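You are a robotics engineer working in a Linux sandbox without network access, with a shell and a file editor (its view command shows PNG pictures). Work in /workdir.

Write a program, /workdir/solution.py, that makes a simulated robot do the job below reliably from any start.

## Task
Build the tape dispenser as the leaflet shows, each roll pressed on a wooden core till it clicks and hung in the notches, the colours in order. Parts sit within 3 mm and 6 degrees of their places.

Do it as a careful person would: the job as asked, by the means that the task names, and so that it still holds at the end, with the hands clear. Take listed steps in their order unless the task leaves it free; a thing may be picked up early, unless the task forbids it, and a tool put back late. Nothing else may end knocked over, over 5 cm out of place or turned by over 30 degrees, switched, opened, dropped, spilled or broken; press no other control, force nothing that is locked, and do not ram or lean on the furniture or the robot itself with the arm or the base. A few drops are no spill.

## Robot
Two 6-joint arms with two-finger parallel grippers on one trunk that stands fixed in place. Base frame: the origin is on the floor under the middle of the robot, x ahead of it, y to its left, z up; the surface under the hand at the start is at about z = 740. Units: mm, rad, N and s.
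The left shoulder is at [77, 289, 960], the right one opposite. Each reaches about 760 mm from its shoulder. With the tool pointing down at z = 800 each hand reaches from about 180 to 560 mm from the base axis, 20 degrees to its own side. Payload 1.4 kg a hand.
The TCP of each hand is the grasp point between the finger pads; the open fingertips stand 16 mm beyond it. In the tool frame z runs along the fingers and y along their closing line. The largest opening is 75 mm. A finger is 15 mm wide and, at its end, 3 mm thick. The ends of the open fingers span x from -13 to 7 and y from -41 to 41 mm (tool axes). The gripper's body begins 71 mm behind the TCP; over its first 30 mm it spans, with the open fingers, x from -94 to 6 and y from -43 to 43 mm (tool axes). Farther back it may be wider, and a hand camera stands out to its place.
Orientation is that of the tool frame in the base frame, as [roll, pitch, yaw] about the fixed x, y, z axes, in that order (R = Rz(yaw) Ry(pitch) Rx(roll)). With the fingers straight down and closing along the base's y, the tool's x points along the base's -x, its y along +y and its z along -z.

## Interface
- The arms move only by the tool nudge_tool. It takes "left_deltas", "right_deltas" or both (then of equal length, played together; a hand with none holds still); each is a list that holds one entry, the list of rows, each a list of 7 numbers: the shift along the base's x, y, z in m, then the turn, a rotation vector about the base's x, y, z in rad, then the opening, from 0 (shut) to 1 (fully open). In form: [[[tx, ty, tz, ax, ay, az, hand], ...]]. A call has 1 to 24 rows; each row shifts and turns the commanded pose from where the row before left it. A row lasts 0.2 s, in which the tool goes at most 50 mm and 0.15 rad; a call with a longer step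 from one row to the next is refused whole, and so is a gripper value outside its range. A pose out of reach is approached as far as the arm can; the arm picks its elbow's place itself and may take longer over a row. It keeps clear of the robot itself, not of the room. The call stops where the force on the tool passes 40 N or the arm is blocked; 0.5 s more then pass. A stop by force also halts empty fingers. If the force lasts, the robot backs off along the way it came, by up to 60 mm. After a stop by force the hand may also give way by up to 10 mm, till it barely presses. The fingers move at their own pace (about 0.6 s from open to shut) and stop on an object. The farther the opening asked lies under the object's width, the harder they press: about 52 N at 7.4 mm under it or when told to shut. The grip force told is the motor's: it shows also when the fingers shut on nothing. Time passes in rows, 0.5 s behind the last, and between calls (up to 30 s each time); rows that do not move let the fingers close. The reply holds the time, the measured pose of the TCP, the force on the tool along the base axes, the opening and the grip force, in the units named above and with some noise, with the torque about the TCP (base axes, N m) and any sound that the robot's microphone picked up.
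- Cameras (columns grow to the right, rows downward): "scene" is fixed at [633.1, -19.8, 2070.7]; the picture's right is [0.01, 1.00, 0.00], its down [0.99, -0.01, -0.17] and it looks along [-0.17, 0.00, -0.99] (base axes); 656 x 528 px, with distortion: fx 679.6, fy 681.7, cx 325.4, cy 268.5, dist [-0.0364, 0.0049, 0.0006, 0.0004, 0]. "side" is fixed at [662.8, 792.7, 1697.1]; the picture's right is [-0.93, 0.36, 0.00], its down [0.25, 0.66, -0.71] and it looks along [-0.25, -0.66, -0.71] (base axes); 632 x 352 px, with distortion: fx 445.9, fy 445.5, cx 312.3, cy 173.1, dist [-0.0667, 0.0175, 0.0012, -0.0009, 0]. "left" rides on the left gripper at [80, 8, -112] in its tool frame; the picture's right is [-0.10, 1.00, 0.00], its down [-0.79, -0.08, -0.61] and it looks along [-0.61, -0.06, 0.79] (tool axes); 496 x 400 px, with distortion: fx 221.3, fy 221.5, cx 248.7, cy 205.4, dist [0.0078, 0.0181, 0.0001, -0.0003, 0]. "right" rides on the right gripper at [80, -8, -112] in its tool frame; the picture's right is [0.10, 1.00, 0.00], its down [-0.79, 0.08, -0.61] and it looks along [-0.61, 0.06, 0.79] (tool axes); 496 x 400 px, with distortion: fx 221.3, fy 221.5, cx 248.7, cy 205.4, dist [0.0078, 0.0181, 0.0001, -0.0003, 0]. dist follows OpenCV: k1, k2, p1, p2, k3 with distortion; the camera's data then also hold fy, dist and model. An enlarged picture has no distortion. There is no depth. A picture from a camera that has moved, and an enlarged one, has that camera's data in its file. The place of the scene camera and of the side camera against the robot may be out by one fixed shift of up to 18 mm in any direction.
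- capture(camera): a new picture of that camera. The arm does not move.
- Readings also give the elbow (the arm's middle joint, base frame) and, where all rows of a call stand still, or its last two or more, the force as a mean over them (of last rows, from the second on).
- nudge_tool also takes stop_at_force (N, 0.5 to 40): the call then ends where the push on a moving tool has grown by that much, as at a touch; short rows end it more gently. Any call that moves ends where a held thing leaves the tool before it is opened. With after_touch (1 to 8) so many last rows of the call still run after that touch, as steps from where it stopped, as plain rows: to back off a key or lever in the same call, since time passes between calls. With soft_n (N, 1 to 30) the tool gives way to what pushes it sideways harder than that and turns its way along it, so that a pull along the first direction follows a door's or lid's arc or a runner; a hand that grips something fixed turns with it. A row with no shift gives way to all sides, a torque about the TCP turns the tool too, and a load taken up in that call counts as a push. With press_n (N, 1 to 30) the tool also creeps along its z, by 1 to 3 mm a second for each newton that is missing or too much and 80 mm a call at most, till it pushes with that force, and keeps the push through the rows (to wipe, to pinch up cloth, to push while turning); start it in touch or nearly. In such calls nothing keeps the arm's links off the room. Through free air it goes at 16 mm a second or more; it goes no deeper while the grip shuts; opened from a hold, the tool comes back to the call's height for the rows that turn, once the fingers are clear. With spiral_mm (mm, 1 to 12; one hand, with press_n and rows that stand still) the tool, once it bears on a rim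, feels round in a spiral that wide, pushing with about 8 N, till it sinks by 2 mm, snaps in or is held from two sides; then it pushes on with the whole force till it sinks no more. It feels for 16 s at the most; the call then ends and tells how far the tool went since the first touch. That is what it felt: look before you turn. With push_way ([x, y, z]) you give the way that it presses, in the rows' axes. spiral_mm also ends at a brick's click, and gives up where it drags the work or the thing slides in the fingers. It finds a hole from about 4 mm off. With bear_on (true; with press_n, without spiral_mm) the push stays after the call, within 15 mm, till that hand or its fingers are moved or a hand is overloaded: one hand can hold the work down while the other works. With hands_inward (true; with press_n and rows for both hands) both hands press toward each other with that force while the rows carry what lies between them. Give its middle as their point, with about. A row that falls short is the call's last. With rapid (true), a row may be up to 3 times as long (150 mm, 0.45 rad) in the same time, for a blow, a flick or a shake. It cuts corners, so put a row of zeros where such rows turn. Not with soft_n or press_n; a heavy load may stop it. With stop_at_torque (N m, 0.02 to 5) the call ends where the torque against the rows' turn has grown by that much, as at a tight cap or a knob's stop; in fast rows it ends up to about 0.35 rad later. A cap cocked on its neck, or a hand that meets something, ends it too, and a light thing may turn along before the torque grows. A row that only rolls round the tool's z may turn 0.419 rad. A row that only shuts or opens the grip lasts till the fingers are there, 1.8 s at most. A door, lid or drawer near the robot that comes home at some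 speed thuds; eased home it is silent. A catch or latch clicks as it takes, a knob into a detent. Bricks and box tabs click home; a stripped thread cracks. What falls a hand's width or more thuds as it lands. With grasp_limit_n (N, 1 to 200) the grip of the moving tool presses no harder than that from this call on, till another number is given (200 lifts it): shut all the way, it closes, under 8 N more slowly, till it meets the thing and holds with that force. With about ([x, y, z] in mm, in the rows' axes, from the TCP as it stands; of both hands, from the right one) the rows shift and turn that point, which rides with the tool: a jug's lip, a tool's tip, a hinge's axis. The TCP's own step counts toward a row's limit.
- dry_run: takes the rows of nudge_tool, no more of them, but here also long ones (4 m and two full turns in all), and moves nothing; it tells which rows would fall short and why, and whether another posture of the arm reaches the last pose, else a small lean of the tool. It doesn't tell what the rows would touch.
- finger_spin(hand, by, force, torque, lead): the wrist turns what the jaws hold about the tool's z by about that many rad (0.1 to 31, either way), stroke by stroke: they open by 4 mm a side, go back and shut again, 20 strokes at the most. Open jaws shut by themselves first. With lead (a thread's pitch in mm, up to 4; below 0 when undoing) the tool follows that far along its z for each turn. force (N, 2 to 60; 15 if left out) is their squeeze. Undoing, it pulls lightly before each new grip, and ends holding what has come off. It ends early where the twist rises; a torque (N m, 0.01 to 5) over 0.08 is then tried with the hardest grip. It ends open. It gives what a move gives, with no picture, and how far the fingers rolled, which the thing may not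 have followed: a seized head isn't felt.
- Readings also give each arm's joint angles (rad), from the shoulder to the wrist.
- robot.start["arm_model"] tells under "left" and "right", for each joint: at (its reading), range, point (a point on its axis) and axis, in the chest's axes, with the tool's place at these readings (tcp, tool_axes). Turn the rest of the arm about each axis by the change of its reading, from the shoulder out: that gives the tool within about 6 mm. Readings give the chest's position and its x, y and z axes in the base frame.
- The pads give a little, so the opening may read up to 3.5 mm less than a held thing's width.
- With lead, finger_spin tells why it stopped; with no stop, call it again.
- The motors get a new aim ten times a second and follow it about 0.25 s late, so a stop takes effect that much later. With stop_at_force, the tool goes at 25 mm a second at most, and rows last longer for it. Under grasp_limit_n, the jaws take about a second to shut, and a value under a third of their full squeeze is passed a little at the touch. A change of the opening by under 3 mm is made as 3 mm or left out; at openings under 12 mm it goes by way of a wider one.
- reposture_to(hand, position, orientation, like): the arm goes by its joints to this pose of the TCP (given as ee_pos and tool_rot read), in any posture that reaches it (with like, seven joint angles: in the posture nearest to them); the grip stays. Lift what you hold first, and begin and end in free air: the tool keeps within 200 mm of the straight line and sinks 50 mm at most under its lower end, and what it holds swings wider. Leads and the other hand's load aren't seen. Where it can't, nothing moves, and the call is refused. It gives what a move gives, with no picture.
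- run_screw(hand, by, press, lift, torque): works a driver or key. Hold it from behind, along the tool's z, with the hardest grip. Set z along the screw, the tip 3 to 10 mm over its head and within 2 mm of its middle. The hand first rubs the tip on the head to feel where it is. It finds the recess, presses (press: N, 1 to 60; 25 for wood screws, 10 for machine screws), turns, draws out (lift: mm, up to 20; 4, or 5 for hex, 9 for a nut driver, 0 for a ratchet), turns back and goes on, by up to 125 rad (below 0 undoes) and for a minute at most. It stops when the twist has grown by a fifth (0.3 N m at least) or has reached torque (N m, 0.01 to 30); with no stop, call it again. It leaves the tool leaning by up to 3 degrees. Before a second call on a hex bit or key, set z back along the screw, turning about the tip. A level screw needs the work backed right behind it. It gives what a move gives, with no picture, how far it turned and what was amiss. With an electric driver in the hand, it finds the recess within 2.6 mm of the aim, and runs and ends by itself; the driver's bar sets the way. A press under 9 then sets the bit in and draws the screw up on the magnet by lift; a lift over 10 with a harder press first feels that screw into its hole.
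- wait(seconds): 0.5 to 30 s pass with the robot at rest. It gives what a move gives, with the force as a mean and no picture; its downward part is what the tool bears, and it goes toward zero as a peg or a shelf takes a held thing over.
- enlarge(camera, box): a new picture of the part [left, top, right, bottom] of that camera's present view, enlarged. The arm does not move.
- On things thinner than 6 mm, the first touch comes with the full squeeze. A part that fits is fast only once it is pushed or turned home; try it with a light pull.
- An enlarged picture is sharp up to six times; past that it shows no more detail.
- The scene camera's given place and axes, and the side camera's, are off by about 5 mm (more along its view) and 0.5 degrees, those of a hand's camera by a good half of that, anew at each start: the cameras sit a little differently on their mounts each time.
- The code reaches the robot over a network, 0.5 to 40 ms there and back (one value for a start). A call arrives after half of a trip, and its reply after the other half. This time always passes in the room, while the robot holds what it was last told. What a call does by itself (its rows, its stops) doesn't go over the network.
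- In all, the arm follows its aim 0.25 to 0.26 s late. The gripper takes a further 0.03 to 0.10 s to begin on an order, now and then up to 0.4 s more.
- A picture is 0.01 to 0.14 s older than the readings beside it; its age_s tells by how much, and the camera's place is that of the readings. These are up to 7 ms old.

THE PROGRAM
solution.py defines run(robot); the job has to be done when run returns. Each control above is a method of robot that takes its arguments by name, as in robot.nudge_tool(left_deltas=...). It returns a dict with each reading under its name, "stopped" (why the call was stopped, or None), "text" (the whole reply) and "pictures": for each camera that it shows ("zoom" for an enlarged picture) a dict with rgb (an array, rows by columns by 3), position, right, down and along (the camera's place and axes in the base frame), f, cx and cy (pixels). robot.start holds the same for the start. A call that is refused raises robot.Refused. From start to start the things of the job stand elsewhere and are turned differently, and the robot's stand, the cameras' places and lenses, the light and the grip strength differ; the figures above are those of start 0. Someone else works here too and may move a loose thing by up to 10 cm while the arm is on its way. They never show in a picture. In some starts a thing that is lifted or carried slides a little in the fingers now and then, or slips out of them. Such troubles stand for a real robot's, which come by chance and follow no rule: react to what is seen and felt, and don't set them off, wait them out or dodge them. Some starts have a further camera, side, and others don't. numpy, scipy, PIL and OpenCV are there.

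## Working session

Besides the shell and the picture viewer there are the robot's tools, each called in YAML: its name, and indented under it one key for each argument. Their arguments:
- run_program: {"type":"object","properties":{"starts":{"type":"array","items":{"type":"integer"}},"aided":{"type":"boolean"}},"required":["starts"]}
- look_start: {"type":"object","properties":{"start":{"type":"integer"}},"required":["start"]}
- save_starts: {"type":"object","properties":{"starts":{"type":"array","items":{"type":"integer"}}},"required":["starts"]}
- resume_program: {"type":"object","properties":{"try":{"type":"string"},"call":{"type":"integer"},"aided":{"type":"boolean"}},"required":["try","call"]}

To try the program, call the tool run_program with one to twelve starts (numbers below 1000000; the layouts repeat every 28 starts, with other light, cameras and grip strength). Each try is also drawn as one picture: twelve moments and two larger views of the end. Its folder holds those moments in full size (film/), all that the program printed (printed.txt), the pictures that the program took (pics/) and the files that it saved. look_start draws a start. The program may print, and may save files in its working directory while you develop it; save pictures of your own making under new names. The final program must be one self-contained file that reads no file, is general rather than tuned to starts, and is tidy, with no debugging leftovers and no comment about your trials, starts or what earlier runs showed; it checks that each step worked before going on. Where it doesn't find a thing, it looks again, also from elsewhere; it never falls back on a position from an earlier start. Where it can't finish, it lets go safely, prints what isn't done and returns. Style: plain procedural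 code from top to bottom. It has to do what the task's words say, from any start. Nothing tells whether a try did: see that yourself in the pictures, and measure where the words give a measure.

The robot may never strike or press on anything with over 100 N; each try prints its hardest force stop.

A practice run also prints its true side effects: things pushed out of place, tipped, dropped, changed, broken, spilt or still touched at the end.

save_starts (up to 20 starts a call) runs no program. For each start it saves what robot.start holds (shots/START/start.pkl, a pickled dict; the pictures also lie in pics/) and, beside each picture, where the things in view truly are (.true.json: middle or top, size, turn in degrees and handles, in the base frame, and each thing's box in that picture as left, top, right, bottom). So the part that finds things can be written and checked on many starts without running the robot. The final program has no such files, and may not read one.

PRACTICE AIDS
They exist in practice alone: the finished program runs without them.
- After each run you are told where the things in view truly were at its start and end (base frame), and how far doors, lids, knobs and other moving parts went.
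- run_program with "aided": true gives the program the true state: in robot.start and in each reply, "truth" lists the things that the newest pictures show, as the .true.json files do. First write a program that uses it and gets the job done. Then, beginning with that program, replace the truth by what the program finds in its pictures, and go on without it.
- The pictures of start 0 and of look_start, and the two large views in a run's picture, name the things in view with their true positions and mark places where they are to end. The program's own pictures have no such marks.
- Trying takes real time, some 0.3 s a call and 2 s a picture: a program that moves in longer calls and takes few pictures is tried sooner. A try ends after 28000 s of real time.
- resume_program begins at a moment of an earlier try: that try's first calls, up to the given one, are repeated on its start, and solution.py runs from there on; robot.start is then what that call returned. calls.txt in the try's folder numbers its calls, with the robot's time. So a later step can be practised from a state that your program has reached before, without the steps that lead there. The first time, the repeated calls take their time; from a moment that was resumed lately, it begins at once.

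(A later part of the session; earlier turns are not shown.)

```bash
cd /workdir; ls; wc -l src/*.py solution.py; awk 'length>120' src/*.py | wc -l; diff -rq src tmp/src_042
```

```text
__pycache__
dev
mk.sh
pics
runs
shots
solution.py
src
start0
tmp
   151 src/a_math.py
   191 src/b_camera.py
   248 src/c_shapes.py
   168 src/c_sight.py
   481 src/d_arm.py
   336 src/e_find.py
   244 src/f_plan.py
   325 src/g_hands.py
   151 src/h_job.py
  2295 solution.py
  4590 total
45
```

```bash
cd /workdir; cat src/a_math.py src/b_camera.py
```

```text
"""Builds the tape dispenser of the leaflet with two soft arms.

All places are kept in the frame of the grid on the cutting mat (x along the bench, y away from the robot, z up,
mm), which every camera can see. The arms are calibrated against that grid, and each grasp and each fit is
steered by pictures from the hand's own camera.
"""
import itertools
from types import SimpleNamespace

import cv2
import numpy as np
from scipy.ndimage import gaussian_filter1d, maximum_filter1d
from scipy.spatial import ConvexHull
from scipy.spatial.transform import Rotation

job = SimpleNamespace(things=[], rng=np.random.default_rng(0))


class Trouble(Exception):
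    """A step that cannot go on as planned."""


# ---------------------------------------------------------------- poses

def turn(vector):
    return cv2.Rodrigues(np.asarray(vector, float))[0]


def rx(angle):
    return turn([angle, 0, 0])


def ry(angle):
    return turn([0, angle, 0])


def rz(angle):
    return turn([0, 0, angle])


def pose(rotation=None, place=(0, 0, 0)):
    T = np.eye(4)
    T[:3, 3] = place
    if rotation is not None:
        T[:3, :3] = rotation
    return T


def shift(x=0.0, y=0.0, z=0.0):
    return pose(None, (x, y, z))


def flat(x, y, yaw=0.0, z=0.0):
    return pose(rz(yaw), (x, y, z))


def yaw_of(T):
    return np.arctan2(T[1, 0], T[0, 0])


def inverse(T):
    return pose(T[:3, :3].T, -T[:3, :3].T @ T[:3, 3])


def apply(T, points):
    return np.asarray(points, float) @ T[:3, :3].T + T[:3, 3]


def twist(T, x):
    """T shifted by x[:3] and turned about its own origin by x[3:], both in the outer axes."""
    return pose(turn(x[3:]) @ T[:3, :3], T[:3, 3] + x[:3])


def gap(T, origin):
    """The twist that leads from origin to T."""
    return np.r_[T[:3, 3] - origin[:3, 3], Rotation.from_matrix(T[:3, :3] @ origin[:3, :3].T).as_rotvec()]


def lever(offset):
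    """What a small twist at one point comes to at a point that far from it."""
    J = np.eye(6)
    J[:3, 3:] = np.cross(np.eye(3), offset).T
    return J


def between(first, last, step, step_angle=0.1):
    """Poses along the straight way from first (left out) to last."""
    x = gap(last, first)
    count = int(max(np.linalg.norm(x[:3]) / step, np.linalg.norm(x[3:]) / step_angle)) + 1
    return [twist(first, x * k / count) for k in range(1, count + 1)]


def pointing(yaw, tilt=0.0):
    """Tool axes with the fingers down, then leant forward by tilt; the camera is on the side away from yaw."""
    return rz(yaw) @ ry(-tilt) @ np.diag([-1.0, 1.0, -1.0])


# ---------------------------------------------------------------- kinematics

JOINT_LOW = np.array([-2.58, -1.53, 0.04, -1.535, 0.04, -2.059])
JOINT_HIGH = np.array([3.01, 2.05, 3.05, 1.535, 3.10, 2.059])
UPPER_ARM, FOREARM, FOREARM_BEND = 264.0, np.hypot(60.0, 245.0), np.arctan2(60.0, 245.0)
STRAIGHT = FOREARM_BEND + 0.12


def chain(side, q):
    """The tool's pose in the base frame, with a point on each joint's axis and these axes."""
    R0 = rz(-side * q[0])
    R1, R2, R3 = (R0 @ ry(angle) for angle in np.cumsum(q[1:4]))
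    R4 = R3 @ rx(-side * q[4])
    R5 = R4 @ ry(q[5])
    points = np.cumsum([(60, 300 * side, 960), 20 * R0[:, 0], UPPER_ARM * R1[:, 2], R2 @ (-60, 0, 245),
                        74 * R3[:, 2], (0, 0, 0)], axis=0)
    axes = np.array([(0, 0, -side), R0[:, 1], R0[:, 1], R0[:, 1], -side * R3[:, 0], R4[:, 1]])
    return pose(R5 @ rx(side * np.pi / 2), points[5] + R5 @ (44, -166.3 * side, 0)), points, axes


def jacobian(points, axes, at):
    return np.vstack([np.cross(axes, at - points).T, axes.T])


def joints_for(side, T):
    """The joint angles for a tool pose in the base frame, or None where the arm is too short."""
    wrist = T[:3, 3] - T[:3, :3] @ (44, 0, 166.3) - (60, 300 * side, 960)
    azimuth = np.arctan2(wrist[1], wrist[0])
    R = rz(-azimuth) @ T[:3, :3]
    swing, pitch = np.arccos(np.clip(-side * R[1, 2], -1, 1)), np.arctan2(R[0, 2], R[2, 2]) % (2 * np.pi)
    out, up = np.hypot(wrist[0], wrist[1]) - 20 - 74 * np.sin(pitch), wrist[2] - 74 * np.cos(pitch)
    cosine = (out ** 2 + up ** 2 - UPPER_ARM ** 2 - FOREARM ** 2) / (2 * UPPER_ARM * FOREARM)
    if abs(cosine) > 1:
        return None
    bend = np.arccos(cosine)
    shoulder = np.arctan2(out, up) - np.arctan2(FOREARM * np.sin(bend), UPPER_ARM + FOREARM * cosine)
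    elbow = bend + FOREARM_BEND
    roll = (ry(pitch) @ rx(-side * swing)).T @ R @ rx(-side * np.pi / 2)
    return np.array([-side * azimuth, shoulder, elbow, pitch - shoulder - elbow, swing,
                     np.arctan2(roll[0, 2], roll[0, 0])])


def gravity_load(side, q):
    """The torque of the arm's own weight on each joint, N m."""
    tool, points, axes = chain(side, q)
    masses = ((1, 1.47, points[1:3].mean(0)), (2, 0.98, points[2:4].mean(0)), (3, 0.8, points[4]),
              (5, 0.7, apply(tool, (-44, 0, -110))))
    load = np.zeros(6)
    for last, mass, centre in masses:
        moment = (centre - points[:last + 1]) * mass * 9.81e-3
        load[:last + 1] += axes[:last + 1, 1] * moment[:, 0] - axes[:last + 1, 0] * moment[:, 1]
    return load


# ---------------------------------------------------------------- pictures and the mat's grid

TABLE_HEIGHT = 740.0
MAT_LOW, MAT_HIGH = np.array([-15.0, -25.0]), np.array([655.0, 265.0])
AREA_LOW, AREA_HIGH = np.array([-60.0, -60.0]), np.array([720.0, 450.0])


def prepare(raw):
    """A picture without distortion; told is the camera's pose as the robot gives it."""
    rgb = raw['rgb']
    if 'dist' in raw:
        lens = np.array([[raw['f'], 0, raw['cx']], [0, raw.get('fy', raw['f']), raw['cy']], [0, 0, 1]])
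        ideal = np.array([[raw['f'], 0, raw['cx']], [0, raw['f'], raw['cy']], [0, 0, 1]])
        maps = cv2.initUndistortRectifyMap(lens, np.array(raw['dist'], float), None, ideal, rgb.shape[1::-1],
                                           cv2.CV_32F)
        rgb = cv2.remap(rgb, *maps, cv2.INTER_CUBIC, borderMode=cv2.BORDER_REPLICATE)
    axes = Rotation.from_matrix(np.array([raw['right'], raw['down'], raw['along']]).T).as_matrix()
    return SimpleNamespace(rgb=rgb.astype(np.float32), f=raw['f'], centre=np.array([raw['cx'], raw['cy']]) - 0.5,
                           size=np.array(rgb.shape[1::-1]), told=pose(axes, raw['position']), pose=None,
                           hand=[], chroma=None)


def photograph(camera, box=None):
    if box is None:
        return prepare(job.robot.capture(camera=camera)['pictures'][camera])
    return prepare(job.robot.enlarge(camera=camera, box=[int(edge) for edge in box])['pictures']['zoom'])


def project(picture, points):
    local = (np.asarray(points, float) - picture.pose[:3, 3]) @ picture.pose[:3, :3]
    return picture.f * local[..., :2] / np.maximum(local[..., 2:], 1e-3) + picture.centre


def in_frame(picture, pixels, border=2):
    return np.all((pixels > border) & (pixels < picture.size - 1 - border), axis=-1)


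def rays(picture, pixels):
    return np.concatenate([(pixels - picture.centre) / picture.f, np.ones(pixels.shape[:-1] + (1,))], axis=-1)


def sample(image, pixels):
    """The image's values at any array of pixel places."""
    places = np.clip(pixels, -1e4, 1e4).astype(np.float32).reshape(-1, 2)
    padded = np.concatenate([places, np.zeros((1024 - len(places) % 1024, 2), np.float32)]).reshape(-1, 1024, 2)
    values = cv2.remap(image, padded, None, cv2.INTER_LINEAR).reshape((-1,) + image.shape[2:])
    return values[:len(places)].reshape(pixels.shape[:-1] + image.shape[2:])


def plane_points(low, high, step, z=0.0):
    x, y = np.meshgrid(*(np.arange(*span) for span in zip(low, high, step * np.ones(2))))
    return np.stack([x, y, np.full(x.shape, z)], axis=-1)


def mat_mask(picture):
    red, green, blue = cv2.split(cv2.GaussianBlur(picture.rgb, (0, 0), 1.2) + 4)
    return ((green > 1.2 * red) & (blue > 0.72 * green) & (blue < 1.25 * green)).astype(np.float32)


def grid_lines(picture):
    """Points on the light lines of the mat: rays through each, along its line and beside it, and its strength."""
    sigma = 1.1 if picture.f < 900 else 1.5
    light = np.log(picture.rgb.mean(2) + 12)
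    x = np.arange(-7, 8)
    bell = np.exp(-x * x / 2 / sigma ** 2) / (sigma * np.sqrt(2 * np.pi))
    taps = [bell, bell * x / sigma ** 2, bell * (x * x - sigma ** 2) / sigma ** 4]
    gx, gy, xx, xy, yy = (cv2.sepFilter2D(light, cv2.CV_32F, taps[a], taps[b])
                          for a, b in ((1, 0), (0, 1), (2, 0), (1, 1), (0, 2)))
    root = np.hypot(xx - yy, 2 * xy)
    ridge = (root - xx - yy) / 2
    angle = 0.5 * np.arctan2(-2 * xy, yy - xx)
    offset = (gx * np.cos(angle) + gy * np.sin(angle)) / np.maximum(ridge, 1e-6)
    found = (ridge > 0.004) & (np.abs(offset) < 0.55) & (np.abs(root - ridge) < 0.45 * ridge)
    normals = np.c_[np.cos(angle[found]), np.sin(angle[found])]
    pixels = np.argwhere(found)[:, ::-1] + offset[found][:, None] * normals
    mask, colour = mat_mask(picture), sample(picture.rgb, pixels)
    keep = (sample(mask, pixels + 3 * sigma * normals) > 0.9) & (sample(mask, pixels - 3 * sigma * normals) > 0.9)
    keep &= colour[:, 1] > 1.05 * colour[:, 0]
    pixels, normals, strength = pixels[keep], normals[keep], ridge[found][keep]
    return (rays(picture, np.stack([pixels, pixels + normals[:, ::-1] * (-1, 1), pixels + normals])),
            strength / np.percentile(np.r_[strength, 0.02], 97))


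def grid_guesses(lines, guess, spread):
    """Camera poses near guess under which the strong lines fall on a 50 mm grid."""
    pick = np.nonzero(lines[1] > 0.45)[0]
    pick = pick[::len(pick) // 250 + 1]
    first, second = lines[0][:2, pick] @ guess[:3, :3].T
    across = np.argmax(np.abs(np.cross(first, second)[:, :2]), axis=1)
    x = np.random.default_rng(0).multivariate_normal(np.zeros(6), spread, 4000)
    ways = (Rotation.from_rotvec(x[:, 3:]).as_matrix() @ first.T).astype(np.float32)
    reach = (guess[2, 3] + x[:, 2:3]).astype(np.float32) / np.maximum(-ways[:, 2], 0.05)
    score = 0
    for axis in (0, 1):
        phase = (ways[:, axis] * reach)[:, across == axis] * np.float32(2 * np.pi / 50)
        cosine, sine = np.cos(phase).sum(1), np.sin(phase).sum(1)
        score = score + np.hypot(cosine, sine) / max(len(pick), 1)
        x[:, axis] += (25 - np.arctan2(sine, cosine) * 25 / np.pi - guess[axis, 3] - x[:, axis]) % 50 - 25
    far = np.einsum('ij,jk,ik->i', x, np.linalg.inv(spread), x)
    return [twist(guess, x[i]) for i in np.argsort(0.004 * far - score)[:4]]


def grid_fit(lines, camera, spread):
    """Refines a camera pose on the grid; also tells its doubt, how many strong lines' points fit, and their share."""
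    local, strength = lines
    prior, index, strong = np.linalg.inv(spread), np.arange(len(strength)), strength > 0.45
    for pitch, width in ((50, 4), (50, 2.5), (50, 1.5), (50, 0.8), (10, 0.6), (10, 0.4), (10, 0.4)):
        ways = local @ camera[:3, :3].T
        hit, along, beside = ways * (camera[2, 3] / np.maximum(-ways[..., 2:], 0.05))
        axis = np.argmin(np.abs(along - hit)[:, :2], axis=1)
        scale = np.abs(beside - hit)[index, axis] + 1e-6
        usable = (np.abs(along - hit)[index, axis] < 0.3 * np.abs(along - hit)[index, 1 - axis]) & (scale < 2.5)
        error = (hit[index, axis] + camera[axis, 3] + pitch / 2) % pitch - pitch / 2
        slope = np.eye(3)[axis] - np.outer(hit[index, axis] / hit[:, 2], (0, 0, 1))
        J = np.c_[slope, np.cross(hit, slope)]
        weight = (usable & (strong | (pitch == 10))) * np.minimum(2 * strength, 1) ** 2
        weight /= (1 + (error / np.maximum(width, 0.5 * scale)) ** 2) ** 2 * (scale ** 2 + (width / 2) ** 2)
        H = J.T * weight @ J
        camera = twist(camera, -np.linalg.solve(H + prior, J.T @ (weight * error)))
    fits = usable & strong & (np.abs((hit[index, axis] + camera[axis, 3] + 25) % 50 - 25) < np.maximum(scale, 0.5))
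    return SimpleNamespace(camera=camera, doubt=np.linalg.inv(0.05 * H + 0.01 * prior), count=int(fits.sum()),
                           share=fits.sum() / max((usable & strong).sum(), 1))


def localise(picture, lines, guess, spread):
    """Sets the picture's pose from the grid and a guess with its spread. Returns what the grid alone says, or None."""
    picture.pose = guess
    if len(lines[1]) < 100:
        return None
    unsure = np.trace(spread[:3, :3]) > 9
    found = max((grid_fit(lines, start, spread) for start in [guess] + (grid_guesses(lines, guess, spread) if unsure else [])),
                key=lambda found: found.count)
    x = gap(found.camera, guess)
    surprise = x @ np.linalg.solve(spread + found.doubt, x)
    if found.count < 60 or found.share < 0.8 or surprise > (400 if found.count > 400 and found.share > 0.93 else 50):
        return None
    spread = spread * max(surprise / 12, 1)
    picture.pose = twist(guess, spread @ np.linalg.solve(spread + found.doubt, x))
    return found


def find_mat(picture):
    """Sets the pose of a picture of the scene camera from the mat; green counts most just inside its outline."""
    picture.pose = shift(z=-TABLE_HEIGHT) @ picture.told
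    mask, step, best = mat_mask(picture), 4, (-np.inf, None)
    points = plane_points((-800, -800), (800, 800), step)
    size = ((MAT_HIGH - MAT_LOW) / step).round().astype(int)
    for yaw in np.radians(np.arange(-180, 0, 1.5)):
        frame = flat(400, 0, yaw)
        view = sample(mask, project(picture, apply(frame, points)))
        inner, whole, outer = (cv2.boxFilter(view, -1, tuple(size + rim), normalize=False) for rim in (-8, 0, 16))
        _, score, _, (column, row) = cv2.minMaxLoc(whole + 0.5 * (whole - inner) - (outer - whole))
        if score > best[0]:
            best = score, frame @ shift(*(points[row, column, :2] - (MAT_LOW + MAT_HIGH) / 2))
    if best[0] < 0.2 * size.prod():
        raise Trouble('the cutting mat is not in view')
    picture.pose = inverse(best[1]) @ picture.pose


def bench_frame(picture):
    """The frame of the mat in the base frame, by a picture of the scene camera."""
    middle = shift(*(MAT_LOW + MAT_HIGH) / 2)
    bench = picture.told @ inverse(picture.pose) @ middle
    return flat(*bench[:2, 3], yaw_of(bench), TABLE_HEIGHT) @ inverse(middle)


def scene_tiles():
    """Enlarged pictures of the whole work area by the scene camera."""
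    tiles, size = [], (AREA_HIGH - AREA_LOW) / (3, 2)
    for corner in plane_points(AREA_LOW, AREA_HIGH - 1, size).reshape(-1, 3):
        pixels = project(job.scene, corner + block((-15, size[0] + 15), (-15, size[1] + 15), (0, 30)))
        low, high = np.clip([pixels.min(0), pixels.max(0)], 0, job.scene.size)
        if np.all(high - low > 40):
            tiles.append(photograph('scene', np.r_[low, high]))
            tiles[-1].pose = job.scene.pose @ inverse(job.scene.told) @ tiles[-1].told
    return tiles


def refine_scene(tiles):
    """Sharpens the scene camera's pose on the grid in its enlarged pictures."""
    found = [grid_lines(tile) for tile in tiles]
    local = [lines[0] @ tile.told[:3, :3].T @ job.scene.told[:3, :3] for lines, tile in zip(found, tiles)]
    away = job.scene.pose[:3, 3] - (*(MAT_LOW + MAT_HIGH) / 2, 0)
    pivot = lever(away)
    pivot[:3, 2] = away / away[2]
    localise(job.scene, (np.concatenate(local, axis=1), np.concatenate([lines[1] for lines in found])),
             job.scene.pose, pivot @ np.diag([6, 6, 15, 0.008, 0.008, 0.015]) ** 2 @ pivot.T)
    for tile in tiles:
        tile.pose = job.scene.pose @ inverse(job.scene.told) @ tile.told
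```

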